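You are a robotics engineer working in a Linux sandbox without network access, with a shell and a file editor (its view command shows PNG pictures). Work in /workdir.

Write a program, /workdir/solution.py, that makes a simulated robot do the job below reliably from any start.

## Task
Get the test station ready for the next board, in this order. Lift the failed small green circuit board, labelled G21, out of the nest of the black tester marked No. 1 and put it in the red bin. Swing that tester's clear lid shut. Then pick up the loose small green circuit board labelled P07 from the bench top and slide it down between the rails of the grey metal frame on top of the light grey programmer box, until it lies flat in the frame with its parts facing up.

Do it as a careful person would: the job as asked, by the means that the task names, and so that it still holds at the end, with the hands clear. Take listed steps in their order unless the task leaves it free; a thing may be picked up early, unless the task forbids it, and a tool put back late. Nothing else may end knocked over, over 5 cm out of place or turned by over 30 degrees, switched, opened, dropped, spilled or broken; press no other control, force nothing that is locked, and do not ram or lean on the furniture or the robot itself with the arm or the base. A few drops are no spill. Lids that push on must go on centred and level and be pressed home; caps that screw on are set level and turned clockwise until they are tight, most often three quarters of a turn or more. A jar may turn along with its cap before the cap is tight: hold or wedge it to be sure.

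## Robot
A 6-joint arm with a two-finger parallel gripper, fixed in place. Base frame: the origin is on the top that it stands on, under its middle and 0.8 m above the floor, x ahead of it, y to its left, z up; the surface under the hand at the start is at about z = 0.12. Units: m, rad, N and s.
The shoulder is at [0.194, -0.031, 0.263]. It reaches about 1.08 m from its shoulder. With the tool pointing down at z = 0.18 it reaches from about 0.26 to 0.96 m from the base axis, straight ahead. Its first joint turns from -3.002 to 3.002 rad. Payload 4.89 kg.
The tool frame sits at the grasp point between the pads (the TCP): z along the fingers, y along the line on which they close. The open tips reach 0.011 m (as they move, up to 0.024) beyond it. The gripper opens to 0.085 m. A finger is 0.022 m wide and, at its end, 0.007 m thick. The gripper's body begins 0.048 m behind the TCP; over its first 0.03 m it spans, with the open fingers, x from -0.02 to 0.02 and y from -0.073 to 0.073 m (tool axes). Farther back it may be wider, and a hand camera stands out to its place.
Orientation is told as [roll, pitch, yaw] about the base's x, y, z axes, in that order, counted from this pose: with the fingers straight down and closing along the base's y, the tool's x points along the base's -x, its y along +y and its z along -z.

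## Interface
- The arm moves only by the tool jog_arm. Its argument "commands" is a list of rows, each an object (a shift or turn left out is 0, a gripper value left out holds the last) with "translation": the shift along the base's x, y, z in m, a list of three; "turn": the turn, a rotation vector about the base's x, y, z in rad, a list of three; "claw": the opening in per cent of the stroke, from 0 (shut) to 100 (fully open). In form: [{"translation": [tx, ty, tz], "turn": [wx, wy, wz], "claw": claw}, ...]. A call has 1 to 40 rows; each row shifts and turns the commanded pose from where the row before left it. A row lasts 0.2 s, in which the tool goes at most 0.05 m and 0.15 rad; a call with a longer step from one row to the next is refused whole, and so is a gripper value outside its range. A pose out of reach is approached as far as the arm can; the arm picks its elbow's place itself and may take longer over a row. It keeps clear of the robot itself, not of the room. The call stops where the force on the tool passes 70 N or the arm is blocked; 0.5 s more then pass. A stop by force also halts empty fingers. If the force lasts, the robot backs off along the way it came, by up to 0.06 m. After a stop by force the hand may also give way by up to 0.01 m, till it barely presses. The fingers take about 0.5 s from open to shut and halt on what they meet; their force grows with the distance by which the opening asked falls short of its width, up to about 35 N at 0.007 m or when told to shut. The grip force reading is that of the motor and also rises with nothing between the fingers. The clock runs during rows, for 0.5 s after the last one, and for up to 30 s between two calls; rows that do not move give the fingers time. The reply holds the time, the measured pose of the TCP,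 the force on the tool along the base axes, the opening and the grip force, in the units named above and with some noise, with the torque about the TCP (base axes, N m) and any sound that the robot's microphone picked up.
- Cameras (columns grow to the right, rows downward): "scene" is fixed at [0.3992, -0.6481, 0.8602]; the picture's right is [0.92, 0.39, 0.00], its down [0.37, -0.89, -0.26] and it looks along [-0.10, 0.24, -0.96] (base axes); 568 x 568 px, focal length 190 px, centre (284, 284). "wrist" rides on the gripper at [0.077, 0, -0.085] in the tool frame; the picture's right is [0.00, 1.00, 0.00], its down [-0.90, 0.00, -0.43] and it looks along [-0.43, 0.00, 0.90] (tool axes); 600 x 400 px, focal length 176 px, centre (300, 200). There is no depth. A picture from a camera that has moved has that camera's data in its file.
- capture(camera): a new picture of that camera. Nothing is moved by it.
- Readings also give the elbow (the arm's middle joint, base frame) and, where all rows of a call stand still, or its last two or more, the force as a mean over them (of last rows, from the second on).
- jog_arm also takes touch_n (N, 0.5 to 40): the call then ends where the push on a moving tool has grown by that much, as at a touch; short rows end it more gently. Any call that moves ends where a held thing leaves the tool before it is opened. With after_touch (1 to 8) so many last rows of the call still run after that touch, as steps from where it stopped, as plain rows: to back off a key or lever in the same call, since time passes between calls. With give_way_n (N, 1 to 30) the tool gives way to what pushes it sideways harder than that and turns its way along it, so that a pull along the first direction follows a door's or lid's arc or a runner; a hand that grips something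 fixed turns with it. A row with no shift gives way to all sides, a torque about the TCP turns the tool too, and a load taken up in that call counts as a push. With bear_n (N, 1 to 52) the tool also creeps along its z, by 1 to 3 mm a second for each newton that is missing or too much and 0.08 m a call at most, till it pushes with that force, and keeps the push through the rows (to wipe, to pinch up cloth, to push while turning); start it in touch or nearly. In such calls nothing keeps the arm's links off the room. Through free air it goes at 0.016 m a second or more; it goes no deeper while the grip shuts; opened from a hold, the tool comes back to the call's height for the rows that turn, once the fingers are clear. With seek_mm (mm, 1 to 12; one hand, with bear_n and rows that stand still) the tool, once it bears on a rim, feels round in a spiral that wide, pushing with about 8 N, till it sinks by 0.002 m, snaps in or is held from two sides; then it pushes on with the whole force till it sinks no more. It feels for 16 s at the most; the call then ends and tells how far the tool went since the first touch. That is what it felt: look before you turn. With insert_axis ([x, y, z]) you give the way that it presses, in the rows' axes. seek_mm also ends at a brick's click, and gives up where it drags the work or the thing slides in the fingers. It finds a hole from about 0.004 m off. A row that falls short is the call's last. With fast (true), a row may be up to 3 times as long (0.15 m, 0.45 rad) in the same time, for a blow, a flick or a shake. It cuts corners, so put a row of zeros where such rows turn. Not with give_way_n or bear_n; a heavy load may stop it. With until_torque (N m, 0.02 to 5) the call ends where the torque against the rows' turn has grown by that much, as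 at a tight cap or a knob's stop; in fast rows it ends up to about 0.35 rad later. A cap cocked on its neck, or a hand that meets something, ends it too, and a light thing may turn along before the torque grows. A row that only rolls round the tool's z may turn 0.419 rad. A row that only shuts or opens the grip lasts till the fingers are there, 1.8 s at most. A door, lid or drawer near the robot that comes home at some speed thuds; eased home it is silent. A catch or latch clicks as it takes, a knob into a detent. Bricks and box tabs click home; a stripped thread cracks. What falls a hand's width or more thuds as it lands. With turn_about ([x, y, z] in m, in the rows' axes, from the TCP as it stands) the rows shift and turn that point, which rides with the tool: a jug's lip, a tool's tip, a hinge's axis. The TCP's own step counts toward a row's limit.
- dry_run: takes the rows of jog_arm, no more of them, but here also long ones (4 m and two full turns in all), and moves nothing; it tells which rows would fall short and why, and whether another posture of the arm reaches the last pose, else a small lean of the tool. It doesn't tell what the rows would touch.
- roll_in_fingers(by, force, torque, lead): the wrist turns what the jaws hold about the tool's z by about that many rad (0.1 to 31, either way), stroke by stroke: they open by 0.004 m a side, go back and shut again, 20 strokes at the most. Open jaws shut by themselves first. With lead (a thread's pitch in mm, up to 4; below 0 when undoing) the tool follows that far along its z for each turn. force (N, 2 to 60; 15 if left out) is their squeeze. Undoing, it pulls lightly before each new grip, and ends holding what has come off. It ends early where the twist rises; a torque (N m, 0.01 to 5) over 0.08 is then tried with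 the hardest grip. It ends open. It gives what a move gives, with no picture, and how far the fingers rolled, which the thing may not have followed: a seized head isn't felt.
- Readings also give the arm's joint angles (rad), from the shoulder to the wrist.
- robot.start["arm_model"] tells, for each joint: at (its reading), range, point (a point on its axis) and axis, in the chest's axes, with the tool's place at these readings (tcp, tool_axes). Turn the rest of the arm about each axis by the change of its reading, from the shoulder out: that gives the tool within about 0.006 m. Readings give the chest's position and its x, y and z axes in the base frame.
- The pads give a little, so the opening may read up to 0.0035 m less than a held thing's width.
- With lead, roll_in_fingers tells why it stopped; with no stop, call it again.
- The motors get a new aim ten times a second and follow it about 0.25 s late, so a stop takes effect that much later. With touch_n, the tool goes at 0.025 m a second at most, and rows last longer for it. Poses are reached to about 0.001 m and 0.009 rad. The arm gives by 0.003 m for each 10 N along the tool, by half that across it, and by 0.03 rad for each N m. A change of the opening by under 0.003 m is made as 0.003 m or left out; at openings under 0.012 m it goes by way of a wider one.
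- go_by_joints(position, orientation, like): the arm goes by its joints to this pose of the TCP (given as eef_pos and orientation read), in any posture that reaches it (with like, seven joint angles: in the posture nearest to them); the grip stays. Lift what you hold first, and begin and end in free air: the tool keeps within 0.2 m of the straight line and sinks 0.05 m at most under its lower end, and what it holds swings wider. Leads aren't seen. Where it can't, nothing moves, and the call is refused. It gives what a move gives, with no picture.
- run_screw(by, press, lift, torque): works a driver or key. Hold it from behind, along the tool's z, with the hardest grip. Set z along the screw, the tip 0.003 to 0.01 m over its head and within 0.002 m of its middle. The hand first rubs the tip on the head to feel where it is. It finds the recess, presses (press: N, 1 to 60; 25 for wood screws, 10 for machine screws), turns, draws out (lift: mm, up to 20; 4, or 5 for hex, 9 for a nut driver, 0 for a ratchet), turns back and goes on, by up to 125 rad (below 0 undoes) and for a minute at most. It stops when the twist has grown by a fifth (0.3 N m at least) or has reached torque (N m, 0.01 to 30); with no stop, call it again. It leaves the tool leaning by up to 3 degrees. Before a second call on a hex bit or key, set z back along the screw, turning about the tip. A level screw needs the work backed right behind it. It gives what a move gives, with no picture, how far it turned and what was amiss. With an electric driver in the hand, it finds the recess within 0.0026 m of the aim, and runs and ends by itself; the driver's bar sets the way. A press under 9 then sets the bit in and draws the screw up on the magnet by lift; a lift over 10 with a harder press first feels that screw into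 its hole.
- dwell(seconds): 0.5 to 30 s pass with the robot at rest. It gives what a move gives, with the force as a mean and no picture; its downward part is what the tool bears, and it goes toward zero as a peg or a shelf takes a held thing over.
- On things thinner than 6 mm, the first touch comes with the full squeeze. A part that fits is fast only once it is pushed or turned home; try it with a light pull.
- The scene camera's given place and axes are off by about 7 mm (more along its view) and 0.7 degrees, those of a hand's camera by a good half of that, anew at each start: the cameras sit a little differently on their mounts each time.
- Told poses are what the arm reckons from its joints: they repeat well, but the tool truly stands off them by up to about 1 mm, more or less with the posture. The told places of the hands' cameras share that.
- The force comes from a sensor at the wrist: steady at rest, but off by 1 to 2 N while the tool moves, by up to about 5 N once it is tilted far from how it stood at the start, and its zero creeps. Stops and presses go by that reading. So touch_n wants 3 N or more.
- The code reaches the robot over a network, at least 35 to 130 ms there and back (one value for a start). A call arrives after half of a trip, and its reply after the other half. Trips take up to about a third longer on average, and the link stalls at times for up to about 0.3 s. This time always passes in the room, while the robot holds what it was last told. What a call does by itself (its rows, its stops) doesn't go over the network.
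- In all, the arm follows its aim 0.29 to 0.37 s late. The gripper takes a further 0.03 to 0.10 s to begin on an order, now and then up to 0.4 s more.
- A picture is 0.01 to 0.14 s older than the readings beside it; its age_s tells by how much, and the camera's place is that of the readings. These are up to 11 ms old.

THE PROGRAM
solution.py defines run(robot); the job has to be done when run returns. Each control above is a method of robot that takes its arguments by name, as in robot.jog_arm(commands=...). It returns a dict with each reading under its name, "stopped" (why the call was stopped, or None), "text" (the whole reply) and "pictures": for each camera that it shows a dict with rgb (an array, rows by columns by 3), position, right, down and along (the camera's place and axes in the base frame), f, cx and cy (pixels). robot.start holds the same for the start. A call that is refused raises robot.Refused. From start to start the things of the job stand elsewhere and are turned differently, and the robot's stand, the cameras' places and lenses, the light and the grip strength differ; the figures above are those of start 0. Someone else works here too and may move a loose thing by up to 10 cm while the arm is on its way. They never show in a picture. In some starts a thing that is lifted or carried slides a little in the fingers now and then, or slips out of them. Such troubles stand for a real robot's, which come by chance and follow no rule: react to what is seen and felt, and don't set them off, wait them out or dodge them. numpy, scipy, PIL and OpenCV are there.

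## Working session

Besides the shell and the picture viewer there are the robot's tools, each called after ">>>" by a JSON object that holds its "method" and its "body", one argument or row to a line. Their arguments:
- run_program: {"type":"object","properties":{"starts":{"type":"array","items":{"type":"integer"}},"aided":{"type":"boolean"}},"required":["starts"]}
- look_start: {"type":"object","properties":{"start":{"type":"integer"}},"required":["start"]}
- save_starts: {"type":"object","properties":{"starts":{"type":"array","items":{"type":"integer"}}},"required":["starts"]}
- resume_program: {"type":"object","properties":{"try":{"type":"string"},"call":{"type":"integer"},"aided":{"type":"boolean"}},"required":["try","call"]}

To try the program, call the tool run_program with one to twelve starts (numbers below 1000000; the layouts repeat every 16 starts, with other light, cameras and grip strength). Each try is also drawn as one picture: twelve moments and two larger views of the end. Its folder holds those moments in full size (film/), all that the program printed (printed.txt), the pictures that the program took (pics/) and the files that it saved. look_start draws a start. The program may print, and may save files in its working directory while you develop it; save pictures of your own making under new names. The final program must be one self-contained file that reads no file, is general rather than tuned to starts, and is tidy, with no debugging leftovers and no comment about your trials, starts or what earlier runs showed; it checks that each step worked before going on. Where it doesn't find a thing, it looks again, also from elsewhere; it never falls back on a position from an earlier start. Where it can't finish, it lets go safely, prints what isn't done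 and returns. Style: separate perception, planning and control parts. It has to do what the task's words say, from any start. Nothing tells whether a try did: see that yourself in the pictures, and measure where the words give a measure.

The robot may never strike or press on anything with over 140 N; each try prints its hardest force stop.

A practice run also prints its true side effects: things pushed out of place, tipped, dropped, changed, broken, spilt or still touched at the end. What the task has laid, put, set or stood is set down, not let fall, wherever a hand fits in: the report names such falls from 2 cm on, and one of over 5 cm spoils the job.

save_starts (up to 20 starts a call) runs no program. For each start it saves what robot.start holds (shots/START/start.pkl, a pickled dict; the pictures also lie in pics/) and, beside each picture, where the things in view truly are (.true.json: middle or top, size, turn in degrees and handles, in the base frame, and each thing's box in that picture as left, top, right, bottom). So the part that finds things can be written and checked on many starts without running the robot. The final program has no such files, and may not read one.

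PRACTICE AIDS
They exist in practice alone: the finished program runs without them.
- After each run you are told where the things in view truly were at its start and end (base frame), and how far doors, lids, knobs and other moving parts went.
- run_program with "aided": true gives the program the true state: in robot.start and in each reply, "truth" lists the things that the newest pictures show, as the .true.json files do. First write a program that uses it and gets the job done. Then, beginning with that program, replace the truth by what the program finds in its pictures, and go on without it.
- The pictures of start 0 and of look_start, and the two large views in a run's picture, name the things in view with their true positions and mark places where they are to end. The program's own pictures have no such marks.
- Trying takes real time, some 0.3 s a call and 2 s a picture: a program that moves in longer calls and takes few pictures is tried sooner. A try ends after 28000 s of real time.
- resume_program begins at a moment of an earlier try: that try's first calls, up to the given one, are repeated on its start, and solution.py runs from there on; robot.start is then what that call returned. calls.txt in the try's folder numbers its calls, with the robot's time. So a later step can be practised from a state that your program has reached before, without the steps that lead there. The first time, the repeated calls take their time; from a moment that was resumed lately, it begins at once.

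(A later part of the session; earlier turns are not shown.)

```bash
cd /workdir && ls && cat mk.sh && wc -l src/* && cat src/6_job.py
```

```text
__pycache__
dev
mk.sh
pics
runs
shots
solution.py
src
src_v1
src_v2
start0
view
x.sh
#!/bin/sh
# mk.sh [final]
cd /workdir; cat src/[1-6]_*.py > solution.py
[ "$1" = final ] || cat dev/dbg.py $1 >> solution.py
python -m py_compile solution.py
  111 src/1_head.py
  152 src/2_models.py
  331 src/3_perception.py
  265 src/4_planning.py
   85 src/5_control.py
  460 src/6_job.py
 1404 total
# ---------------------------------------------------------------------------------------------------------------------
# The job
# ---------------------------------------------------------------------------------------------------------------------

FAILED, NEXT = "G21", "P07"
ATTEMPTS = 5
ROUNDS = 12     # of finding, fetching and putting, for each board
STATION_VIEWS = [(0.27, -0.50), (0.15, -0.50), (0.38, -0.35), (0.45, -0.10)]
BENCH_VIEWS = [(0.46, -0.04), (0.46, 0.14), (0.44, -0.22), (0.56, 0.0), (0.36, 0.0)]
BENCH_PLACES = [(0.42, -0.16), (0.42, 0.0), (0.42, 0.16), (0.56, -0.12), (0.56, 0.08), (0.28, 0.10), (0.28, -0.08)]
PROGRAMMER_PLACES = [(-0.06, 0.05, 0), (0.11, 0.22, 0), (-0.04, 0.26, 0), (0.17, 0.02, 0)]
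TESTER_PLACES = [(0, 0, 0), (0, 0.13, 0), (-0.13, 0.08, 0)]
CALIBRATION_VIEWS = [(0.05, 0.09, 0.30, 0), (0.01, 0, 0.26, 0), (-0.06, 0.02, 0.28, -179), (0, -0.02, 0.30, -90)]
TESTER_VIEWS = [(0, -0.02, 0.33, -90), (0.02, 0, 0.35, 0), (0, 0.02, 0.40, -90)]     # x, y, z and degrees of yaw
TESTER_FROM_PROGRAMMER = level(-0.137, -0.266, 0)
FOR_THE_BIN, FOR_THE_FRAME, FOR_TURNING = (-6 * DEG, 0.006), (0, 0), (-36 * DEG, 0)     # lean and depth of grasps
CLEAR_OF_NEST = (0.01, 0.11, 0.17)     # where a board is lifted off the tester, in its axes


class Job:
    def __init__(self, robot):
        self.arm = Arm(robot)
        self.scene = Scene()
        self.mount = told_mount(self.arm.picture(), self.arm.pose)
        self.boards = {}    # where each was last

    # Moving and looking

    def body(self):
        return body_points(max(self.arm.opening, OPEN_FOR_BOARD), self.arm.held)

    def route(self, goal, then=()):
        """A way to the goal that the arm can follow and go on from through further poses; None if there is none."""
        routes = plan_routes(self.scene, self.arm.pose, goal, self.body())
        return next((route for route in routes if self.arm.reaches([*route, *then])), None)

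    def follow(self, route):
        self.arm.move(route, GENTLE * 2 if self.arm.held else FAST)

    def travel(self, goal):
        route = self.route(goal)
        if route:
            self.follow(route)
        return bool(route)

    def look(self):
        return View(self.arm.picture(), self.arm.pose, self.mount)

    def views_from(self, poses):
        return (self.look() for pose in poses if self.travel(pose))

    def views_of(self, target, rise, skip=0):
        """Pictures from above a target, with the tool turned as it is (unless that is skipped) and then other ways."""
        yaws = self.arm.pose.yaw + np.array([0, -90, 90, 180][skip:]) * DEG
        poses = [viewpoint(target, max(target[2] + rise, 0.26), yaw) for yaw in yaws]
        return self.views_from(pose for pose in poses
                               if not crowding(pose) and self.scene.clearance(pose, self.body()) > 0.02)

    def back_off(self):
        """Get the hand up and away from whatever it is at."""
        arm = self.arm
        if not arm.held and arm.opening < OPEN_FOR_BOARD - 0.012:
            arm.guide([arm.pose, arm.pose.raised(0.004)])
            arm.set_fingers(arm.opening + 0.012)
        arm.guide([arm.pose, arm.pose.raised(0.05)])

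    # Finding the things

    def survey(self):
        if polar(self.arm.pose.p)[0] > WORKING_RADIUS:
            for path in islice(filter(self.arm.reaches, plan_draw_in(self.arm.pose)), 1):
                self.arm.move(path)
        self.find_programmer()
        self.find_bin()
        self.find_tester()

    def find_programmer(self):
        """Find the programmer, and calibrate the wrist camera on its screws."""
        for view in self.views_from(tool_pose((x, y, 0.45)) for x, y in STATION_VIEWS):
            likeness, guess = search(view, PROGRAMMER, level(*view.camera.p[:2], 0), 0.25)
            if likeness < 0.62:
                continue
            self.scene.programmer = guess
            poses = [guess @ tool_pose(place, yaw * DEG) for *place, yaw in CALIBRATION_VIEWS]
            sightings = [seen for close in self.views_from(poses) if (seen := sight_programmer(close, guess))]
            if len(sightings) >= 3:
                self.mount, self.scene.programmer = calibrate(sightings, self.mount, guess)
                return
            self.scene.programmer = None
        raise Trouble("the programmer was not found")

    def find_tester(self):
        guess = self.scene.programmer @ TESTER_FROM_PROGRAMMER
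        for view in self.views_from(guess @ tool_pose(place, yaw * DEG) for *place, yaw in TESTER_VIEWS):
            _, pose = search(view, TESTER, guess, 0.06, span=12 * DEG, step=2 * DEG)
            seen = sight(view, TESTER, pose, ON_A_TOP, least=4)
            if seen:
                self.scene.tester = seen.pose
                self.boards[FAILED] = Board(seen.pose @ NEST)
                return
        raise Trouble("tester No. 1 was not found")

    def find_bin(self):
        for view in self.views_from(tool_pose((x, y, 0.40)) for x, y in BENCH_VIEWS):
            rough = find_bin(view)
            if rough:
                self.scene.bin = rough
                for close in self.views_of(rough.p, 0.34):
                    self.scene.bin = find_bin(close) or rough
                    break
                return
        raise Trouble("the red bin was not found")

    def note_bin(self, view, rows=HAND_FROM_ROW):
        """Check the bin's place in a picture; tells whether it has been moved."""
        known = self.scene.bin
        self.scene.bin = find_bin(view, rows, known)
        return not self.scene.bin.near(known, 0.008, 4 * DEG)

    def name_of(self, view, board):
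        """Which board this is, by its label or else by where it lies; None if neither tells."""
        label = read_label(view, board.pose, (FAILED, NEXT)) if board.face_up else None
        unmoved = (name for name, known in self.boards.items()
                   if known.face_up == board.face_up and known.pose.near(board.pose, 0.02, 20 * DEG))
        return label or next(unmoved, FAILED if self.scene.in_bin(board.pose.p) else None)

    def board_in(self, view, name):
        """The named board in a picture, or None."""
        known = [self.boards[name]] if name in self.boards and view.shows(self.boards[name].pose.p) else []
        for guess in chain(known, spot_boards(view, self.scene.height_at)):
            board = sight_board(view, guess, self.scene.settled)
            if board and self.name_of(view, board) in (name, None):
                return board
        return None

    def search_views(self, near):
        """Pictures from here, from all sides above a place, and then of the bench and station, working outward."""
        def on_top(place):
            return np.array([*place[:2], scene.height_at(place)])

        scene = self.scene
        yield self.look()
        yield from self.views_of(on_top(near), 0.10)
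        places = [*BENCH_PLACES, *scene.programmer.apply(PROGRAMMER_PLACES), *scene.tester.apply(TESTER_PLACES)]
        places.sort(key=lambda place: np.linalg.norm(place[:2] - near[:2]))
        for rise, skip in ((0.10, 0), (0.20, 1), (0.10, 2)):
            for place in places:
                yield from islice(self.views_of(on_top(place), rise, skip), 1)

    def find_board(self, name):
        near = self.boards[name].pose.p if name in self.boards else self.arm.pose.p
        for view in self.search_views(near):
            board = self.board_in(view, name)
            if board:
                self.boards[name] = board
                return board
        raise Lost(f"board {name} was not found")

    def note_held(self, name):
        """Measure how a board with its parts up sits in the fingers; returns the picture and whether that worked."""
        view = self.look()
        board = self.boards[name].face_up and sight_held_board(view, self.arm.pose @ self.arm.held)
        if board:
            self.arm.held = self.arm.pose.inverse() @ board
        return view, bool(board)

    # Handling boards

    def approach(self, name, holds, opening):
        """Go over a board for the first of the holds (the tool in its axes) that is in reach; None if none is."""
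        pose = self.boards[name].pose
        for hold in islice(holds, 12):
            route = self.route((pose @ hold).raised(0.06),
                               then=[pose @ level(0, 0, 0, spare) @ hold for spare in (-5 * DEG, 5 * DEG)])
            if route:
                break
        else:
            return None
        self.arm.set_fingers(opening)
        self.follow(route[:-1] if self.arm.pose.p[2] > route[-1].p[2] + 0.1 else route)
        if pose.p[2] < 0.05 and self.note_bin(self.look()):
            if self.scene.clearance((pose @ hold).raised(0.015), body_points(opening)) < 0.004:
                raise Trouble("the bin is in the way")
        return hold

    def come_down(self, name, hold, confirmed):
        """Come down to just over a hold, sighting the board on the way; tells whether it lies as was planned for.

        A board whose place is confirmed may be hidden from here."""
        planned = self.boards[name]
        for height in (0.06, 0.02):
            self.arm.move([(self.boards[name].pose @ hold).raised(height)], GENTLE)
            view = self.look()
            board = sight_board(view, self.boards[name], self.scene.settled)
            if not board and (confirmed or (not planned.face_up and height < 0.06)):
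                continue
            if not board:
                raise Miss(f"board {name} is not where it was seen")
            found = self.name_of(view, board) or name
            del self.boards[name]
            self.boards[found] = board
            if found != name:
                raise Trouble(f"this is board {found}")
            if not board.pose.near(planned.pose, 0.004, 4 * DEG):
                return False
        return True

    def pick(self, name, confirmed):
        """Take a board by its long edges and lift it clear; tells whether there was room for that."""
        arm = self.arm
        lean, deepest = FOR_THE_BIN if name == FAILED else FOR_THE_FRAME if self.boards[name].face_up else FOR_TURNING
        for _ in range(3):
            grasp = self.approach(name, plan_grasps(self.scene, self.boards[name], lean, deepest), OPEN_FOR_BOARD)
            if not grasp:
                return False
            if self.come_down(name, grasp, confirmed):
                break
        board = self.boards[name].pose
        aside = board.R[:, 0] * grasp.apply((0, 0, tip_reach(BOARD_WIDTH)))[0]
        astride = (board @ grasp).shifted(-aside)
        closing = tip_reach(BOARD_WIDTH) - tip_reach(OPEN_FOR_BOARD)
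        arm.move([astride.raised(0.02)], GENTLE)
        short = arm.feel(astride.raised(-closing - 0.003)) - 0.003
        arm.guide([arm.pose, arm.pose.shifted(aside).raised(closing + 0.0004)])
        if short < BOARD_THICKNESS - 0.001:
            arm.set_fingers(SHUT_ON_BOARD)
        if not arm.grips(BOARD_WIDTH):
            raise Miss(f"the fingers did not get hold of board {name}")
        arm.held = arm.pose.inverse() @ board.shifted(aside)
        arm.move(plan_lift(self.scene, arm.pose, arm.held), 2 * CREEP)
        self.note_held(name)
        return True

    def slide(self, name, goals):
        """Press the shut fingertips lightly on a board and slide it to the first of the goals that allows it."""
        arm, board = self.arm, self.boards[name]
        for goal in goals:
            touch = self.approach(name, plan_touches(self.scene, board.pose, goal), 0)
            if touch:
                break
        else:
            raise Trouble(f"there is no room to get at board {name}")
        arm.move([(board.pose @ touch).raised(0.02)], GENTLE)
        arm.feel((board.pose @ touch).raised(-0.01))
        arm.drag((goal.p - board.pose.p) * (1, 1, 0))
        arm.guide([arm.pose, arm.pose.raised(0.06)])
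        self.boards[name] = board.at(goal)

    def set_down(self, name, tool, gap=0.015):
        """Lower the held board to a pose of the tool, or till it touches within a gap above that, and let go."""
        arm = self.arm
        if arm.feel(tool, 2 * CREEP, force=4) > gap:
            raise Trouble("something was touched on the way down")
        self.boards[name] = self.scene.settled(self.boards[name].at(arm.pose @ arm.held))
        arm.let_go(OPEN_FOR_BOARD)

    def carry_over_programmer(self, axes):
        """Take the held board low over the programmer's flat top, so that it is never over the gaps beside it."""
        over = Pose(self.scene.programmer.apply(FLAT_TOP + (0.04, 0, 0)), axes)
        if not self.travel(self.scene.lowest_clear(over, self.body(), 0.025)):
            raise Trouble("there is no way over the programmer")

    def turn_low(self, axes):
        """Turn the tool where it is, as low as there is room for."""
        self.travel(self.scene.lowest_clear(Pose(self.arm.pose.p, axes), self.body(), 0.02))

    def put_in_bin(self):
        arm, scene = self.arm, self.scene
        if scene.tester.local(arm.pose.p)[1] < 0.2:
            self.travel(scene.lowest_clear(Pose(scene.tester.apply(CLEAR_OF_NEST), arm.pose.R), self.body(), 0.015))
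            self.carry_over_programmer(arm.pose.R)
        for _ in range(ATTEMPTS):
            planned_for = arm.held
            for place in islice(plan_bin_poses(scene, arm.held), 25):
                tool = scene.bin @ place
                route = self.route(tool.raised(BIN_HEIGHT + 0.03), then=[tool])
                if route:
                    break
            else:
                raise Trouble("the hand does not get into the bin")
            self.follow(route)
            view, _ = self.note_held(FAILED)
            board_from_row = view.project((arm.pose @ arm.held).apply(BOARD_CORNERS))[:, 1].min()
            bin_moved = self.note_bin(view, int(min(board_from_row - 4, HAND_FROM_ROW)))
            if not bin_moved and arm.held.near(planned_for, 0.004, 5 * DEG):
                break
        self.set_down(FAILED, tool)
        arm.move([arm.pose.raised(BIN_HEIGHT + 0.03)], GENTLE)
        self.note_bin(self.look())

    def turn_over(self):
        """Stand the face-down board on end on the programmer and let it topple onto its back, if the grasp allows."""
        arm = self.arm
        self.carry_over_programmer(arm.pose.R)
        for tool in plan_topples(self.scene, arm.held)[:12]:
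            away = (tool @ Pose((0, 0, -0.07))).raised(0.02)
            route = self.route(tool.raised(0.03), then=[tool, away])
            if route:
                self.follow(route)
                self.set_down(NEXT, tool.raised(-0.015), gap=0.03)
                self.boards[NEXT] = Board(self.scene.programmer @ Pose(FLAT_TOP))
                arm.move([away], GENTLE)
                return
        self.lay_on_programmer()

    def lay_on_programmer(self):
        """Lay the held board on the programmer's flat top, where there is room to take it anew."""
        arm = self.arm
        for yaw in (arm.pose @ arm.held).yaw + np.array([0, 90, -90, 180]) * DEG:
            tool = self.scene.programmer @ level(*FLAT_TOP, yaw) @ arm.held.inverse()
            if self.travel(tool.raised(0.03)):
                self.set_down(NEXT, tool.raised(-0.005))
                arm.move([arm.pose.raised(0.06)], GENTLE)
                return
        raise Trouble("there is no way to lay the board down")

    def put_in_frame(self):
        arm, scene = self.arm, self.scene

        def over_seat(height):
            """The tool with the board level over the frame and the fingertips at a height over the rails."""
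            tool = scene.programmer @ SEAT @ arm.held.inverse()
            return tool.raised(RAIL_TOP + height - tool.apply(hand_points(BOARD_WIDTH))[:, 2].min())

        if not self.boards[NEXT].face_up:
            return self.turn_over()
        if arm.pose.p[2] < RAIL_TOP:
            self.turn_low(over_seat(0).R)
            self.carry_over_programmer(over_seat(0).R)
        if not self.travel(over_seat(0.025)):
            raise Trouble("there is no way to the frame")
        for _ in range(ATTEMPTS):
            self.note_held(NEXT)
            arm.move([over_seat(0.006)], 2 * CREEP)
            short = arm.feel(over_seat(-0.002))
            _, seen = self.note_held(NEXT)
            off = (scene.programmer @ SEAT).inverse() @ arm.pose @ arm.held
            lined_up = np.hypot(*off.p[:2]) < 0.0008 and abs(off.yaw) < 0.7 * DEG and off.tilt < 4 * DEG
            if seen and lined_up and short < 0.005:
                break
            arm.move([arm.pose.raised(0.008)], 2 * CREEP)
        else:
            return self.lay_on_programmer()
        self.boards[NEXT] = Board(scene.programmer @ SEAT)
        arm.let_go(BOARD_WIDTH + 0.007)
        arm.move([arm.pose.raised(0.05)], GENTLE)

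    def fetch(self, name, misses):
        """Take a board, or else slide it into the frame on whose rails it lies, or to where it can be taken."""
        board, seat = self.boards[name], self.scene.programmer @ SEAT
        if name == NEXT and board.face_up and board.pose.near(seat, 0.02, 12 * DEG):
            self.slide(name, [seat])
        elif misses > 1 or not self.pick(name, confirmed=misses > 0):
            self.slide(name, islice(plan_slide_goals(self.scene, board), 5))

    def deliver(self, name, put, arrived):
        """Fetch a board and put it away, until it is seen to have arrived."""
        misses, broken_off = 0, False
        for _ in range(ROUNDS):
            try:
                if broken_off:
                    broken_off = False
                    self.back_off()
                if not self.arm.held:
                    if arrived(self.find_board(name)):
                        return
                    self.fetch(name, misses)
                    misses = 0
                if self.arm.held:
                    put()
            except Lost:
                raise
            except Trouble as trouble:
                print(f"{name}: {trouble}")
                misses, broken_off = (misses + isinstance(trouble, Miss)) % 3, True
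                if isinstance(trouble, Slip):
                    self.boards[name] = self.scene.settled(self.boards[name].at(trouble.pose))
        raise Trouble(f"board {name} could not be put away")

    # The three steps

    def reject_failed_board(self):
        self.deliver(FAILED, self.put_in_bin, lambda board: self.scene.in_bin(board.pose.p))

    def take_handle(self, lid_angle):
        arm, tool = self.arm, handle_pose(self.scene, lid_angle)
        before = tool @ Pose((0, 0, -0.08))
        arm.set_fingers(0.024)
        if not self.travel(before):
            raise Trouble("the lid's handle is out of reach")
        if arm.feel(tool, 2 * CREEP, force=5) < 0.004:
            arm.set_fingers(0)
            if arm.grips(HANDLE_THICKNESS):
                return True
        self.leave_handle()
        return False

    def leave_handle(self):
        self.arm.set_fingers(0.026)
        self.arm.move([self.arm.pose @ Pose((0, 0, -0.08))], GENTLE)

    def swing_and_latch(self, lid_angle):
        """Lead the lid down by its handle and press it home; tells whether the catch has taken."""
        arm, scene = self.arm, self.scene
        arm.guide([handle_pose(scene, angle) for angle in np.linspace(lid_angle, 3 * DEG, 32)])
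        clicks = arm.clicks
        for angle in np.arange(3, -7, -0.75) * DEG:
            arm.guide([handle_pose(scene, angle), handle_pose(scene, angle - 0.75 * DEG)])
            if arm.clicks > clicks or arm.force[2] > 48:
                break
        home = arm.pose.p[2] < handle_pose(scene, 0.7 * DEG).p[2]
        arm.guide([arm.pose, arm.pose.raised(0.8 * GIVE * max(arm.force[2], 0))])
        return arm.clicks > clicks or home

    def shut_lid(self):
        for lid_angle in (LID_OPEN, LID_OPEN, 3 * DEG, LID_OPEN, 3 * DEG):
            if self.take_handle(lid_angle):
                try:
                    self.scene.lid_shut = self.swing_and_latch(lid_angle)
                except Trouble as trouble:
                    print(f"lid: {trouble}")
                self.leave_handle()
                if self.scene.lid_shut:
                    return
        raise Trouble("the lid did not latch")

    def seated(self, board):
        off = (self.scene.programmer @ SEAT).inverse() @ board.pose
        return (board.face_up and abs(off.p[:2]).max() < 0.003 and abs(off.p[2]) < 0.002
                and abs(off.yaw) < 4 * DEG and off.tilt < 4 * DEG)

    def load_programmer(self):
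        self.travel(tool_pose((*BENCH_VIEWS[2], 0.32)))
        self.deliver(NEXT, self.put_in_frame, self.seated)

    def finish(self):
        """Set down whatever is still held and take the hand clear."""
        arm = self.arm
        if arm.held:
            board = arm.pose @ arm.held
            arm.feel(arm.pose.raised(self.scene.height_at(board.p) - board.p[2] - 0.003), 2 * CREEP)
            arm.let_go(OPEN_FOR_BOARD)
        arm.move([arm.pose.at_height(max(arm.pose.p[2], 0.38))])


def run(robot):
    job = Job(robot)
    to_do = [(job.survey, "find the station"), (job.reject_failed_board, f"put board {FAILED} in the red bin"),
             (job.shut_lid, "shut the tester's lid"), (job.load_programmer, f"put board {NEXT} in the programmer")]
    try:
        while to_do:
            to_do[0][0]()
            to_do.pop(0)
        print("The job is done.")
    except (Trouble, robot.Refused) as trouble:
        print(f"Stopped: {trouble}. Not done: {'; '.join(words for _, words in to_do)}.")
    try:
        job.finish()
    except (Trouble, robot.Refused) as trouble:
        print(f"The hand could not be taken clear: {trouble}.")
```

```bash
cd /workdir && cat src/1_head.py src/2_models.py
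```

```text
"""Get the test station ready: board G21 into the red bin, the tester's lid shut, board P07 into the programmer.

Parts: geometry, models of the things, perception, planning, control and the job.
Units are m and rad, except in the drawings of the models (mm) and where a name says degrees.
"""
from dataclasses import dataclass
from functools import cache, cached_property
from itertools import chain, islice, product

import cv2
import numpy as np
from scipy.optimize import least_squares, linprog, minimize
from scipy.spatial.transform import Rotation
from scipy.special import ndtr

MM = 0.001
DEG = np.pi / 180


class Trouble(Exception):
    """Something did not go as planned."""


class Slip(Trouble):
    """The held board has left the fingers, somewhere before a pose."""

    def __init__(self, pose):
        super().__init__("the board slipped out of the fingers")
        self.pose = pose


class Miss(Trouble):
    """A grasp did not take."""


class Lost(Trouble):
    """A thing is not to be seen from anywhere."""


# ---------------------------------------------------------------------------------------------------------------------
# Geometry
# ---------------------------------------------------------------------------------------------------------------------

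def turn(axis, angle):
    return Rotation.from_euler(axis, angle).as_matrix()


def wrap(angle):
    return (angle + np.pi) % (2 * np.pi) - np.pi


class Pose:
    """A place p and the axes R (columns) of a frame."""

    def __init__(self, p=(0, 0, 0), R=np.eye(3)):
        self.p, self.R = np.array(p, float), np.array(R, float)

    def __matmul__(self, other):
        return Pose(self.apply(other.p), self.R @ other.R)

    def inverse(self):
        return Pose(-self.p @ self.R, self.R.T)

    def apply(self, points):
        return np.asarray(points) @ self.R.T + self.p

    def local(self, points):
        return (np.asarray(points) - self.p) @ self.R

    def shifted(self, shift):
        return Pose(self.p + shift, self.R)

    def raised(self, height):
        return self.shifted((0, 0, height))

    def at_height(self, z):
        return self.raised(z - self.p[2])

    def nudged(self, step):
        """This pose after a shift (step[:3]) and a turn (step[3:]) in its own axes."""
        return self @ Pose(step[:3], Rotation.from_rotvec(step[3:]).as_matrix())

    def way_to(self, other):
        """The shift and the rotation vector, in the outer axes, that lead to the other pose."""
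        return other.p - self.p, Rotation.from_matrix(other.R @ self.R.T).as_rotvec()

    def near(self, other, distance, angle):
        shift, rotation = self.way_to(other)
        return np.linalg.norm(shift) <= distance and np.linalg.norm(rotation) <= angle

    @property
    def yaw(self):
        return np.arctan2(-self.R[0, 1], self.R[1, 1])

    @property
    def tilt(self):
        return np.arccos(np.clip(self.R[2, 2], -1, 1))


def level(x, y, z, yaw=0.0):
    return Pose((x, y, z), turn("z", yaw))


TOOL_DOWN = np.diag([-1.0, 1.0, -1.0])


def tool_pose(p, yaw=0.0, lean=0.0):
    """The tool pointing down; a positive lean about the closing line lifts the camera's side."""
    return Pose(p, turn("z", yaw) @ TOOL_DOWN @ turn("y", lean))


# ---------------------------------------------------------------------------------------------------------------------
# Models of the things
# ---------------------------------------------------------------------------------------------------------------------

@dataclass(eq=False)
class Drawing:
    """What the top of a thing looks like, in its own axes and in mm."""
    extent: tuple   # x from, x to, y from, y to
    height: float   # of the main face
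    ground: tuple   # its colour
    shapes: list    # x, y, width, length, corner radius, colour
    marks: list     # x, y, z, width, length of the patches that fix the pose
    layer: str = "rgb"  # of a view, in which it is looked for

    def paint(self, x, y, blur):
        picture = np.full(x.shape + (len(self.ground),), self.ground, float)
        for cx, cy, width, length, radius, colour in self.shapes:
            dx, dy = abs(x - cx) - width / 2 + radius, abs(y - cy) - length / 2 + radius
            outside = np.hypot(np.maximum(dx, 0), np.maximum(dy, 0)) + np.minimum(np.maximum(dx, dy), 0) - radius
            picture += ndtr(-outside / blur)[..., None] * (colour - picture)
        return picture.astype(np.float32)


def dots(places, size, colour):
    return [(x, y, size, size, size / 2, colour) for x, y, *_ in places]


BLACK, GREY, WHITE = (40, 40, 42), (135, 143, 143), (235, 235, 238)
GREEN, PALE_GREEN, GOLD, YELLOW = (125, 155, 105), (185, 200, 160), (225, 210, 140), (225, 205, 80)

# A board: origin under its middle, y toward the speaker.
BOARD_WIDTH, BOARD_THICKNESS = 0.056, 0.0043
BOARD_PADS = [*product((-20.7, -12.6, -4.3, 3.8), (7.4, -3.3)), *product((-20.7,), (-10.6, -19.3)),
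              *product((3.8, 12.3, 20.3), (-10.6, -19.3, -36.1)), (20.3, -27.6)]
BOARD = Drawing(
    extent=(-28, 28, -42, 42), height=4.3, ground=GREEN,
    shapes=[*dots(BOARD_PADS, 4.2, GOLD), *[(5.5 * k, -39.4, 3.3, 3.7, 0, GOLD) for k in range(-4, 5)],
            (-15.5, -32.1, 19, 9, 0, WHITE), (-15.5, -32.1, 15, 5.5, 0, (180, 180, 180)),
            (-12.2, -16.0, 7.8, 7.8, 0, BLACK), (8, -27, 5.3, 4.8, 0, BLACK), (-19, 2, 4.3, 3.8, 0, BLACK),
            (6.4, -13.6, 9, 3.6, 0, GREY), (19.9, 4.5, 14.2, 11.5, 0, BLACK),
            (-8.8, 26.8, 33.5, 23.5, 10.5, BLACK), (-8.8, 26.8, 26.6, 16.5, 7.2, PALE_GREEN)],
    marks=[(-8.8, 26.8, 9.1, 30, 20), (-12.2, -16, 4.8, 14, 14), (8, -27, 4.8, 11, 11), (-19, 2, 4.8, 10, 14),
           (-15.5, -32.1, 4.3, 23, 13), (12.3, -37, 4.3, 26, 9), (16.3, -15, 4.3, 16, 16), (-0.3, 2, 4.3, 16, 18)])
BOARD_LABEL = (-15.4, -32.1, 4.3, 16.2, 6.6)
BOARD_CORNERS = np.array([*product((-28, 28), (-42, 42), (0, 10))]) * MM
BOARD_UNDERSIDE = np.array([(x, y, 0) for x, y in product(range(-25, 26, 5), range(-39, 40, 6)) if x < 8 or y < 8]) * MM

# A board that lies face down, aslant on its speaker: origin on the top under its middle, y toward the speaker.
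BACK_ON_LIGHT, BACK_ON_BLACK = (
    Drawing(extent=(-35, 35, -49, 48), height=8, ground=(255,), layer=layer, marks=[],
            shapes=[(0.25, -16.25, 54.5, 51.5, 0, 0), (9, 24.5, 37, 30, 0, 0)]) for layer in ("red", "off_black"))
BACK_SLANT = 6 * DEG


@dataclass
class Board:
    pose: Pose
    face_up: bool = True

    def at(self, pose):
        return Board(pose, self.face_up)

    def underside(self):
        return self.pose.apply(BOARD_UNDERSIDE * (1 if self.face_up else -1, 1, 1))


# The programmer: origin on the bench under the middle of the frame.
PROGRAMMER_SCREWS = [*product((-39, -13, 13, 39), (-39, 39), (212,)), *product((-59,), (-18, 12, 37, 72), (200,)),
                     (-71, 87, 200), (-83, 87, 200), (-71, 100, 200), (39, 169, 200),
                     (-35, 90, 209), (41, 90, 209), (41, 64, 209)]
PROGRAMMER = Drawing(
    extent=(-160, 62, -86, 192), height=204, ground=GREY,
    shapes=[(-63.5, 53, 223, 250, 0, WHITE), (0, 0, 96, 94, 0, GREY), (10, 76, 44, 18, 0, BLACK),
            *dots(PROGRAMMER_SCREWS, 3, BLACK)],
    marks=[(*screw, 8, 8) for screw in PROGRAMMER_SCREWS])
SEAT = level(0, 0, 0.204, -np.pi / 2)   # of a board that lies in the frame
RAIL_TOP = 0.212
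FLAT_TOP = np.array([-0.10, 0.075, 0.200])  # the middle of the free part of the case's top

# The tester: origin on the bench under the middle of the nest.
TESTER_SCREWS = [*product((-31.7, 48.3), (90.2, -79.8), (131.8,)), *product((97,), (28.5, -51.5), (125,))]
TESTER = Drawing(
    extent=(-160, 125, -148, 181), height=122, ground=BLACK,
    shapes=[(-162, 16, 100, 340, 0, (170, 170, 170)), (-103, 13, 14, 70, 0, YELLOW), (-75, 152, 40, 27, 0, WHITE),
            (-21, -134, 26, 30, 0, WHITE), *dots(TESTER_SCREWS, 5, WHITE)],
    marks=[*[(*screw, 12, 12) for screw in TESTER_SCREWS], (-103, 13, 121, 16, 86), (-75, 152, 121, 52, 39)])
NEST = level(0, 0, 0.142, np.pi)        # of a board that lies in the nest
LID_HINGE = np.array([0.111, 0, 0.145])
LID_OPEN = 128 * DEG
HANDLE_RADIUS, HANDLE_WHEN_SHUT, HANDLE_THICKNESS = 0.169, 158.2 * DEG, 0.008

# The bin: origin under its middle, the low front toward -y.
BIN_HALF_WIDTH, BIN_HALF_LENGTH, BIN_HEIGHT, BIN_FRONT, BIN_FLOOR = 0.075, 0.1175, 0.125, 0.065, 0.004
BIN_INSIDE = np.array([0.068, 0.103])   # half width and half length of the free space

# What stands in the way, as upright boxes: x from, x to, y from, y to, top.
PROGRAMMER_BOXES = [
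    (-0.175, 0.048, -0.072, 0.178, 0.200),      # the case
    (-0.130, 0.020, 0.178, 0.202, 0.130),       # its switches
    (-0.044, 0.044, -0.030, 0.030, 0.204),      # the frame's floor and rails
    (-0.048, 0.048, -0.047, -0.030, RAIL_TOP), (-0.048, 0.048, 0.030, 0.047, RAIL_TOP),
    (-0.048, -0.044, -0.047, 0.047, RAIL_TOP), (0.044, 0.048, -0.047, 0.047, RAIL_TOP),
    (-0.040, 0.048, 0.055, 0.097, 0.212),       # the plate beside it
    (0.075, 0.282, -0.160, 0.118, 0.092),       # the interface box, its leads, its plugs and its lever
    (0.110, 0.250, 0.118, 0.162, 0.060), (0.170, 0.290, -0.160, -0.020, 0.180), (0.060, 0.130, -0.140, -0.050, 0.278),
    (-0.450, 0.190, 0.675, 1.000, 0.135),       # tester No. 2 and its open lid
    (0.160, 0.340, 0.700, 0.960, 0.280)]
TESTER_BOXES = [
    (-0.300, 0.125, -0.150, 0.185, 0.121), (-0.300, -0.113, -0.150, -0.012, 0.150),     # the case and its controls
    (-0.069, -0.057, -0.017, 0.017, 0.158),                                             # the lid's catch
    (-0.051, 0.076, -0.106, 0.118, 0.132), (-0.014, 0.032, -0.005, 0.043, 0.138),       # the nest's plate and pins
    (-0.029, -0.011, 0.036, 0.054, 0.142), (0.028, 0.046, 0.035, 0.054, 0.142),         # its pegs
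    (-0.029, -0.011, -0.048, -0.028, 0.142), (0.022, 0.042, -0.048, -0.010, 0.142)]
OPEN_LID_BOXES = [(0.098, 0.130, -0.105, -0.070, 0.156), (0.098, 0.130, 0.070, 0.105, 0.156),   # hinges and slope
                  *[(0.122 + 0.015 * k, 0.270, -0.125, 0.125, 0.175 + 0.02 * k) for k in range(6)]]
SHUT_LID_BOXES = [(-0.060, 0.130, -0.125, 0.125, 0.212)]
BIN_BOXES = [(-0.075, 0.075, -0.1175, 0.1175, BIN_FLOOR),
             (-0.075, -0.068, -0.1175, 0.1175, BIN_HEIGHT), (0.068, 0.075, -0.1175, 0.1175, BIN_HEIGHT),
             (-0.075, 0.075, -0.1175, -0.110, BIN_FRONT), (-0.075, 0.075, 0.103, 0.1175, BIN_HEIGHT)]

# The robot.
STROKE = 0.085
FINGER_HALF_WIDTH = 0.011
BASE_AXIS = np.array([0.06, 0.0])
WRIST_BEHIND_TCP, WRIST_LINKS, WRIST_RADIUS = 0.242, (0.100, 0.127), 0.045
CAMERA_IN_TOOL = np.array([0.077, 0, -0.085])


def tip_reach(opening):
    """How far the fingertips lie beyond the TCP."""
    return np.interp(opening, (0, 0.038, 0.056, 0.065, 0.073, 0.085), (0.0238, 0.0228, 0.0199, 0.0178, 0.0155, 0.0108))


def box_surface(*sides, gap=0.008):
    axes = [np.linspace(low, high, int((high - low) / gap) + 2) for low, high in sides]
    points = np.array(list(product(*axes)))
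    return points[np.isclose(points[:, :, None], sides).any(axis=(1, 2))]


@cache
def hand_points(opening):
    """Points on the outside of the hand, in the tool's axes."""
    half, tip, linkage = opening / 2, tip_reach(opening), 0.058 + 0.18 * opening
    finger = box_surface((-FINGER_HALF_WIDTH, FINGER_HALF_WIDTH), (half, half + 0.008), (tip - 0.04, tip))
    return np.vstack([finger, finger * (1, -1, 1),
                      box_surface((-0.02, 0.02), (-linkage, linkage), (-0.095, -0.02)),
                      box_surface((-0.04, 0.04), (-0.04, 0.04), (-0.2, -0.06), gap=0.016),
                      box_surface((-0.057, -0.037), (-0.018, 0.018), (-0.13, -0.085)),      # connector
                      box_surface((0.04, 0.08), (-0.013, 0.013), (-0.135, -0.09)),          # camera and its bracket
                      box_surface((0.08, 0.107), (-0.013, 0.013), (-0.125, -0.081))])
```

```bash
cd /workdir && cat src/4_planning.py src/5_control.py
```

```text
# ---------------------------------------------------------------------------------------------------------------------
# Planning
# ---------------------------------------------------------------------------------------------------------------------

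WORKING_RADIUS = 0.6
OPEN_FOR_BOARD = BOARD_WIDTH + 0.011
SHUT_ON_BOARD = BOARD_WIDTH - 0.007
ASIDE = 0.0045      # how far the shutting fingers may push a board
FINGERTIPS_WAY = np.array([*product((-11, -5, 0, 5, 11), (-42, -35, -29, 29, 35, 42), (0,))]) * MM     # as they shut


@dataclass
class Scene:
    """What is known of the bench."""
    programmer: Pose = None
    tester: Pose = None
    bin: Pose = None
    lid_shut: bool = False

    def groups(self, with_lid):
        lid = [] if not with_lid else SHUT_LID_BOXES if self.lid_shut else OPEN_LID_BOXES
        groups = [(self.programmer, PROGRAMMER_BOXES), (self.bin, BIN_BOXES), (self.tester, TESTER_BOXES + lid)]
        return [(pose, boxes) for pose, boxes in groups if pose]

    def distances(self, points):
        """From each point to the nearest box; 0 inside one."""
        squares = np.full(len(points), 1.0)
        for pose, boxes in self.groups(with_lid=True):
            x, y, z = pose.local(points).T
            for x0, x1, y0, y1, top in boxes:
                squares = np.minimum(squares, (x - np.clip(x, x0, x1)) ** 2 + (y - np.clip(y, y0, y1)) ** 2
                                     + np.maximum(z - top, 0) ** 2)
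        return np.sqrt(squares)

    def height_at(self, points):
        """The height of the top under each point; only its x and y count."""
        points = np.asarray(points)[..., :2]
        heights = np.zeros(points.shape[:-1])
        for pose, boxes in self.groups(with_lid=False):
            x, y = np.moveaxis((points - pose.p[:2]) @ pose.R[:2, :2], -1, 0)
            for x0, x1, y0, y1, top in boxes:
                heights = np.maximum(heights, top * ((x0 <= x) & (x <= x1) & (y0 <= y) & (y <= y1)))
        return heights

    def settled(self, board):
        """The board at the same place and yaw, as low as it can lie on what is under it."""
        flat = level(*board.pose.p[:2], 0, board.pose.yaw)
        points = board.at(flat).underside()
        heights = self.height_at(points)
        bears = heights < self.height_at(flat.p) + 0.025
        x, y, _ = flat.local(points[bears]).T
        z, slope_x, slope_y = linprog([1, 0, 0], A_ub=-np.column_stack([np.ones_like(x), x, y]), b_ub=-heights[bears],
                                      bounds=[(0, None), (-0.5, 0.5), (-0.5, 0.5)]).x
        return board.at(flat @ Pose((0, 0, z), turn("xy", np.arctan([slope_y, -slope_x]))))

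    def sunk(self, points):
        """How far the deepest of the points lies under a top; below 0 if all of them are free."""
        return np.max(self.height_at(points) - points[:, 2])

    def clearance(self, tool, body):
        """The least distance of the wrist and of the body's points (tool axes) from the things on the bench."""
        return min(self.distances(tool.apply(body)).min(), self.distances(wrist_joints(tool)).min() - WRIST_RADIUS)

    def lowest_clear(self, tool, body, margin):
        """The pose of the tool, raised till the body keeps a margin from the things on the bench."""
        while self.clearance(tool, body) < margin:
            tool = tool.raised(0.005)
        return tool

    def in_bin(self, point):
        local = self.bin.local(point)
        return abs(local[0]) < BIN_HALF_WIDTH and abs(local[1]) < BIN_HALF_LENGTH and local[2] < BIN_FRONT


def polar(point):
    x, y = point[:2] - BASE_AXIS
    return np.array([np.hypot(x, y), np.arctan2(y, x)])


def from_polar(radius, bearing, z=0.0):
    return np.array([*(BASE_AXIS + radius * np.array([np.cos(bearing), np.sin(bearing)])), z])


def wrist_joints(tool):
    """The middles of the three wrist joints at a pose of the tool."""
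    centre = tool.apply((0, 0, -WRIST_BEHIND_TCP))
    radius, bearing = polar(centre)
    sideways = turn("z", bearing - np.arcsin(min(WRIST_LINKS[1] / radius, 1)))[:, 1]
    inward = np.cross(sideways, tool.R[:, 2])
    second = centre + WRIST_LINKS[0] * inward / np.linalg.norm(inward)
    return np.array([centre, second, second - WRIST_LINKS[1] * sideways])


def crowding(tool):
    """How far the wrist comes too near to the robot's stand."""
    return max(0.0, 0.30 - polar(tool.apply((0, 0, -WRIST_BEHIND_TCP)))[0])


def body_points(opening, held=None):
    points = hand_points(round(opening, 3))
    return np.vstack([points, held.apply(BOARD_CORNERS)]) if held else points


def sweep(start, goal, yaw_turn):
    """Poses on a curve round the base from start to goal, on which the tool turns about the vertical by yaw_turn."""
    rest = Rotation.from_matrix((turn("z", yaw_turn) @ start.R).T @ goal.R).as_rotvec()
    length = np.linalg.norm(goal.p[:2] - start.p[:2])
    count = int(np.clip(max(length / 0.04, (abs(yaw_turn) + np.linalg.norm(rest)) / 0.14) + 1, 1, 30))
    poses = []
    for t in np.linspace(0, 1, count + 1):
        axes = turn("z", t * yaw_turn) @ start.R @ Rotation.from_rotvec(t * rest).as_matrix()
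        poses.append(Pose(from_polar(*(1 - t) * polar(start.p) + t * polar(goal.p)), axes))
    return poses


def plan_routes(scene, start, goal, body):
    """Ways to a goal: straight up, across as low as is clear, straight down. The shorter turn of the wrist first."""
    short = wrap(goal.yaw - start.yaw)
    for yaw_turn in (short, short - np.copysign(2 * np.pi, short)):
        across = sweep(start, goal, yaw_turn)
        margin = np.clip(min(scene.clearance(start, body), scene.clearance(goal, body)), 0.012, 0.02) - 0.001
        height = max(start.p[2], goal.p[2])
        for pose in across:
            height = scene.lowest_clear(pose.at_height(height), body, margin).p[2]
        for extra in (0, 0.15):
            yield [pose.at_height(height + extra) for pose in across] + [goal]


def plan_draw_in(start):
    """Ways to draw in a stretched arm: at once, or after a swing round the base that takes it past its own stand."""
    radius, bearing = polar(start.p)
    for swing in (0, 0.15, 0.3, 0.45, 0.6, -0.15, -0.3):
        places = [*((radius, bearing + part) for part in np.linspace(0, swing, 9)), (WORKING_RADIUS, bearing + swing)]
        yield [Pose(from_polar(*place, start.p[2]), start.R) for place in places]


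def viewpoint(target, height, yaw=0.0):
    """The tool pose that puts the camera above a target."""
    tool = tool_pose((target[0], target[1], height), yaw)
    return tool.shifted(-tool.R[:, 0] * (CAMERA_IN_TOOL[0] - 0.1 * (height - target[2])))


def roomy_first(scene, body, rated, place):
    """Of the (cost, hold) pairs, the holds that keep the body clear of other things; roomy and cheap ones first."""
    tight = []
    for _, hold in sorted(rated, key=lambda item: item[0]):
        room = min(scene.clearance(tool, body) for tool in place(hold))
        if room > 0.011:
            yield hold
        elif room > 0.004:
            tight.append(hold)
    yield from tight


def plan_grasps(scene, board, best_lean=0.0, deepest=0.0):
    """Grasps by the long edges, as poses of the tool in a board's axes, the best first.

    The shut fingertips have to get about level with the board's underside. Where there is room they go deeper for a
    safer hold, if need be with the hand a little aside, so that they stay clear of what is under one edge."""
    pose, rated = board.pose, []
    across = np.arcsin(pose.R[2, 0])
    rolls = np.linspace(0, across, 3) if abs(across) > 3 * DEG else [0]
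    asides = [x for x in (-ASIDE, ASIDE) if deepest and scene.sunk(board.underside() + x * pose.R[:, 0]) < 0.001]
    for side, lean, along, roll, aside in product((0, np.pi), np.arange(-36, 37, 6) * DEG, np.arange(-34, 3, 6) * MM,
                                                  rolls, [0, *asides]):
        low = BOARD_WIDTH / 2 * abs(np.sin(roll))
        tips = Pose((aside, along, FINGER_HALF_WIDTH * abs(np.sin(lean)) - low), turn("y", roll))
        tips = tips @ tool_pose((0, 0, 0), np.pi / 2 + side, lean)
        short = scene.sunk((pose @ tips).apply(FINGERTIPS_WAY))
        if short < BOARD_THICKNESS / 2:
            depth = np.clip(-short - 0.004, 0, deepest)
            grasp = (tips @ Pose((0, 0, -tip_reach(BOARD_WIDTH)))).raised(-depth)
            awkward = abs(lean - best_lean) / (12 * DEG) + 0.2 * side + 50 * abs(along + 0.016) + 5 * abs(roll)
            shallow = 1500 * max(short, -0.002) - 400 * depth
            rated.append((awkward + shallow + 100 * abs(aside) + 100 * crowding(pose @ grasp), grasp))
    return roomy_first(scene, body_points(OPEN_FOR_BOARD), rated, lambda grasp: [(pose @ grasp).raised(0.02)])


def plan_lift(scene, tool, held):
    """Tool poses that lift a board straight up, or else first draw it out from under what is over it."""
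    def room(poses):
        return min(scene.clearance(pose, held.apply(BOARD_CORNERS)) for pose in poses[1:])

    def drawn_out(direction):
        way = (0, 0, 0.008), (0.025, 0, 0.018), (0.025, 0, 0.03)
        return [tool.shifted(turn("z", direction) @ shift) for shift in way]

    straight = [tool.raised(height) for height in (0.005, 0.02, 0.025)]
    return straight[-1:] if room(straight) > 0 else max(map(drawn_out, np.arange(0, 360, 45) * DEG), key=room)


def plan_slide_goals(scene, board):
    """Places to which a board can be slid, never against an edge or off a top, and be grasped; the nearest first."""
    step, start = 0.005, scene.settled(board)
    ends = {direction: start for direction in range(0, 360, 30)}
    for count in range(1, 25):
        for direction, before in list(ends.items()):
            pushed = before.at(before.pose.shifted(step * turn("z", direction * DEG)[:, 0]))
            after = scene.settled(pushed)
            if scene.sunk(pushed.underside()) > 0.003 or after.pose.p[2] < start.pose.p[2] - 0.025:
                del ends[direction]
                continue
            ends[direction] = after
            if count % 6 == 0 and after.pose.tilt < 8 * DEG and next(plan_grasps(scene, after), None):
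                yield after.pose


def plan_touches(scene, pose, goal):
    """Poses (in a board's axes) of the shut fingers on it, clear of other things at both ends of a slide."""
    rated = []
    for x, yaw, lean in product((0, -0.016, 0.016), np.arange(0, 360, 45) * DEG, np.array([0, 12, 24]) * DEG):
        touch = pose.inverse() @ tool_pose(pose.apply((x, -0.01, 0.007)), yaw, lean) @ Pose((0, 0, -tip_reach(0)))
        rated.append((lean / (12 * DEG) + 50 * abs(x) + 100 * crowding(pose @ touch), touch))
    return roomy_first(scene, hand_points(0), rated,
                       lambda touch: [(pose @ touch).shifted(shift).raised(0.015) for shift in (0, goal.p - pose.p)])


def plan_topples(scene, held):
    """Tool poses at which a board held face down stands on end on the programmer, about to topple onto its back."""
    body, rated = body_points(OPEN_FOR_BOARD), []
    for end, yaw in product((1, -1), np.arange(0, 360, 15) * DEG):
        landing = scene.programmer @ level(*FLAT_TOP, yaw)
        standing = Pose(R=turn("x", end * 105 * DEG - BACK_SLANT))
        corners = standing.apply(BOARD_CORNERS)
        foot = corners[corners[:, 2].argmin()] * (0, 1, 1)
        tool = landing @ standing.shifted((0, end * 0.042, 0) - foot) @ held.inverse()
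        if scene.clearance(tool, body) > 0.004 and tool.R[2, 2] < -0.05:
            outward = tool.R[:2, 2] @ turn("z", polar(tool.p)[1])[:2, 0]
            rated.append((tool.R[2, 2] - outward, tool))
    return [tool for _, tool in sorted(rated, key=lambda item: item[0])]


def plan_bin_poses(scene, held):
    """Tool poses in the bin's axes at which the held board is down in the bin and the hand clear of it, best first."""
    body, board, rated = body_points(OPEN_FOR_BOARD, held), held.apply(BOARD_CORNERS), []
    for side, swing, lean, roll, gap in product((0, np.pi), np.array([0, -15, 15]) * DEG, np.arange(-12, 37, 4) * DEG,
                                                np.array([0, -8, 8]) * DEG, (0.001, 0.008, 0.02)):
        tool = tool_pose((0, 0, 0), side + swing, lean) @ Pose(R=turn("x", roll))
        tool = tool.raised(BIN_FLOOR + gap - tool.apply(body)[:, 2].min())
        points = tool.apply(body)
        sunk = points[points[:, 2] < BIN_HEIGHT + 0.005, :2]
        low, high = -BIN_INSIDE - sunk.min(axis=0), BIN_INSIDE - sunk.max(axis=0)
        slack = min(high - low) / 2
        fall = tool.apply(board)[::2, 2].mean() - BIN_FLOOR
        if slack < 0.004 or fall > 0.04:
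            continue
        margin = min(slack, 0.009)
        for x, y in product(*np.linspace(low + margin, high - margin, 3).T):
            pose = tool.shifted((x, y, 0))
            room = min(x - low[0], high[0] - x, y - low[1], high[1] - y, 0.02)
            cost = 60 * gap + 300 * max(0.0, fall - 0.016) - 50 * room + abs(roll) + 100 * crowding(scene.bin @ pose)
            rated.append((cost, pose))
    rated.sort(key=lambda item: item[0])
    return (pose for _, pose in rated if scene.clearance((scene.bin @ pose).raised(0.005), body) > 0.004)


def handle_pose(scene, lid_angle):
    """The tool round the lid's handle; it leans toward the robot, and with the lid while that is far open."""
    around = HANDLE_WHEN_SHUT - lid_angle
    bar = LID_HINGE + HANDLE_RADIUS * np.array([np.cos(around), 0, np.sin(around)])
    with_lid = np.interp(lid_angle, (30 * DEG, LID_OPEN), (0, 30 * DEG))
    axes = turn("y", with_lid) @ tool_pose(bar, -np.pi / 2, -20 * DEG).R
    return scene.tester @ Pose(bar, axes) @ Pose((0, 0, -0.012))


# ---------------------------------------------------------------------------------------------------------------------
# Control
# ---------------------------------------------------------------------------------------------------------------------

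FAST, GENTLE, CREEP = 0.048, 0.02, 0.003    # m a row
ROW_TURN, ROWS_IN_A_CALL = 0.145, 40
GIVE = 0.0003                               # m for each N along the tool


def rows_between(poses, step, step_turn=ROW_TURN):
    rows = []
    for before, after in zip(poses, poses[1:]):
        shift, rotation = before.way_to(after)
        count = int(np.ceil(max(np.linalg.norm(shift) / step, np.linalg.norm(rotation) / step_turn, 0.5)))
        rows += [dict(translation=(shift / count).tolist(), turn=(rotation / count).tolist()) for _ in range(count)]
    return rows


class Arm:
    """Moves the robot and keeps its latest readings."""

    def __init__(self, robot):
        self.robot = robot
        self.held = None    # the pose of the held board in the tool's axes
        self.clicks = 0
        self.read(robot.start)

    def read(self, reply):
        self.pose = Pose(reply["eef_pos"], Rotation.from_euler("xyz", reply["orientation"]).as_matrix() @ TOOL_DOWN)
        self.opening, self.force = reply["opening"], np.array(reply["force"])
        self.clicks += any("heard" in line and "click" in line for line in reply["text"].splitlines())
        if self.held and not self.grips(BOARD_WIDTH):
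            pose, self.held = self.pose @ self.held, None
            raise Slip(pose)
        return reply["stopped"]

    def grips(self, width):
        return abs(self.opening - width) < 0.004

    def picture(self):
        return self.robot.capture(camera="wrist")["pictures"]["wrist"]

    def reaches(self, poses):
        rows = rows_between([self.pose, *poses], 1.0, np.pi)
        try:
            return "every row is in reach" in self.robot.dry_run(commands=rows)["text"]
        except self.robot.Refused:
            return False

    def run_rows(self, rows, **options):
        for first in range(0, len(rows), ROWS_IN_A_CALL):
            stopped = self.read(self.robot.jog_arm(commands=rows[first:first + ROWS_IN_A_CALL], **options))
            if stopped:
                return stopped
        return None

    def move(self, poses, step=FAST):
        """Go through free air along the poses."""
        stopped = self.run_rows(rows_between([self.pose, *poses], step))
        if stopped or not self.pose.near(poses[-1], 0.005, 2 * DEG):
            raise Trouble(f"the arm did not get through ({stopped or 'out of reach'})")

    def feel(self, pose, step=CREEP, force=3):
        """Go toward a pose till something is touched; returns how far short of the pose the tool stopped."""
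        self.run_rows(rows_between([self.pose, pose], step), touch_n=force)
        return np.linalg.norm(pose.p - self.pose.p)

    def guide(self, poses, step=GENTLE):
        """Shift the arm's aim as the poses do, however far a load has pushed the tool off it."""
        stopped = self.run_rows(rows_between(poses, step))
        if stopped:
            raise Trouble(f"the arm was stopped ({stopped})")

    def drag(self, shift, force=5):
        """Shift the tool while it keeps pressing on what it touches, till something stands in the way."""
        self.run_rows(rows_between([self.pose, self.pose.shifted(shift)], CREEP), bear_n=force, touch_n=12)

    def set_fingers(self, opening):
        self.run_rows([dict(claw=100 * opening / STROKE)])

    def let_go(self, opening):
        self.held = None
        self.set_fingers(opening)
```

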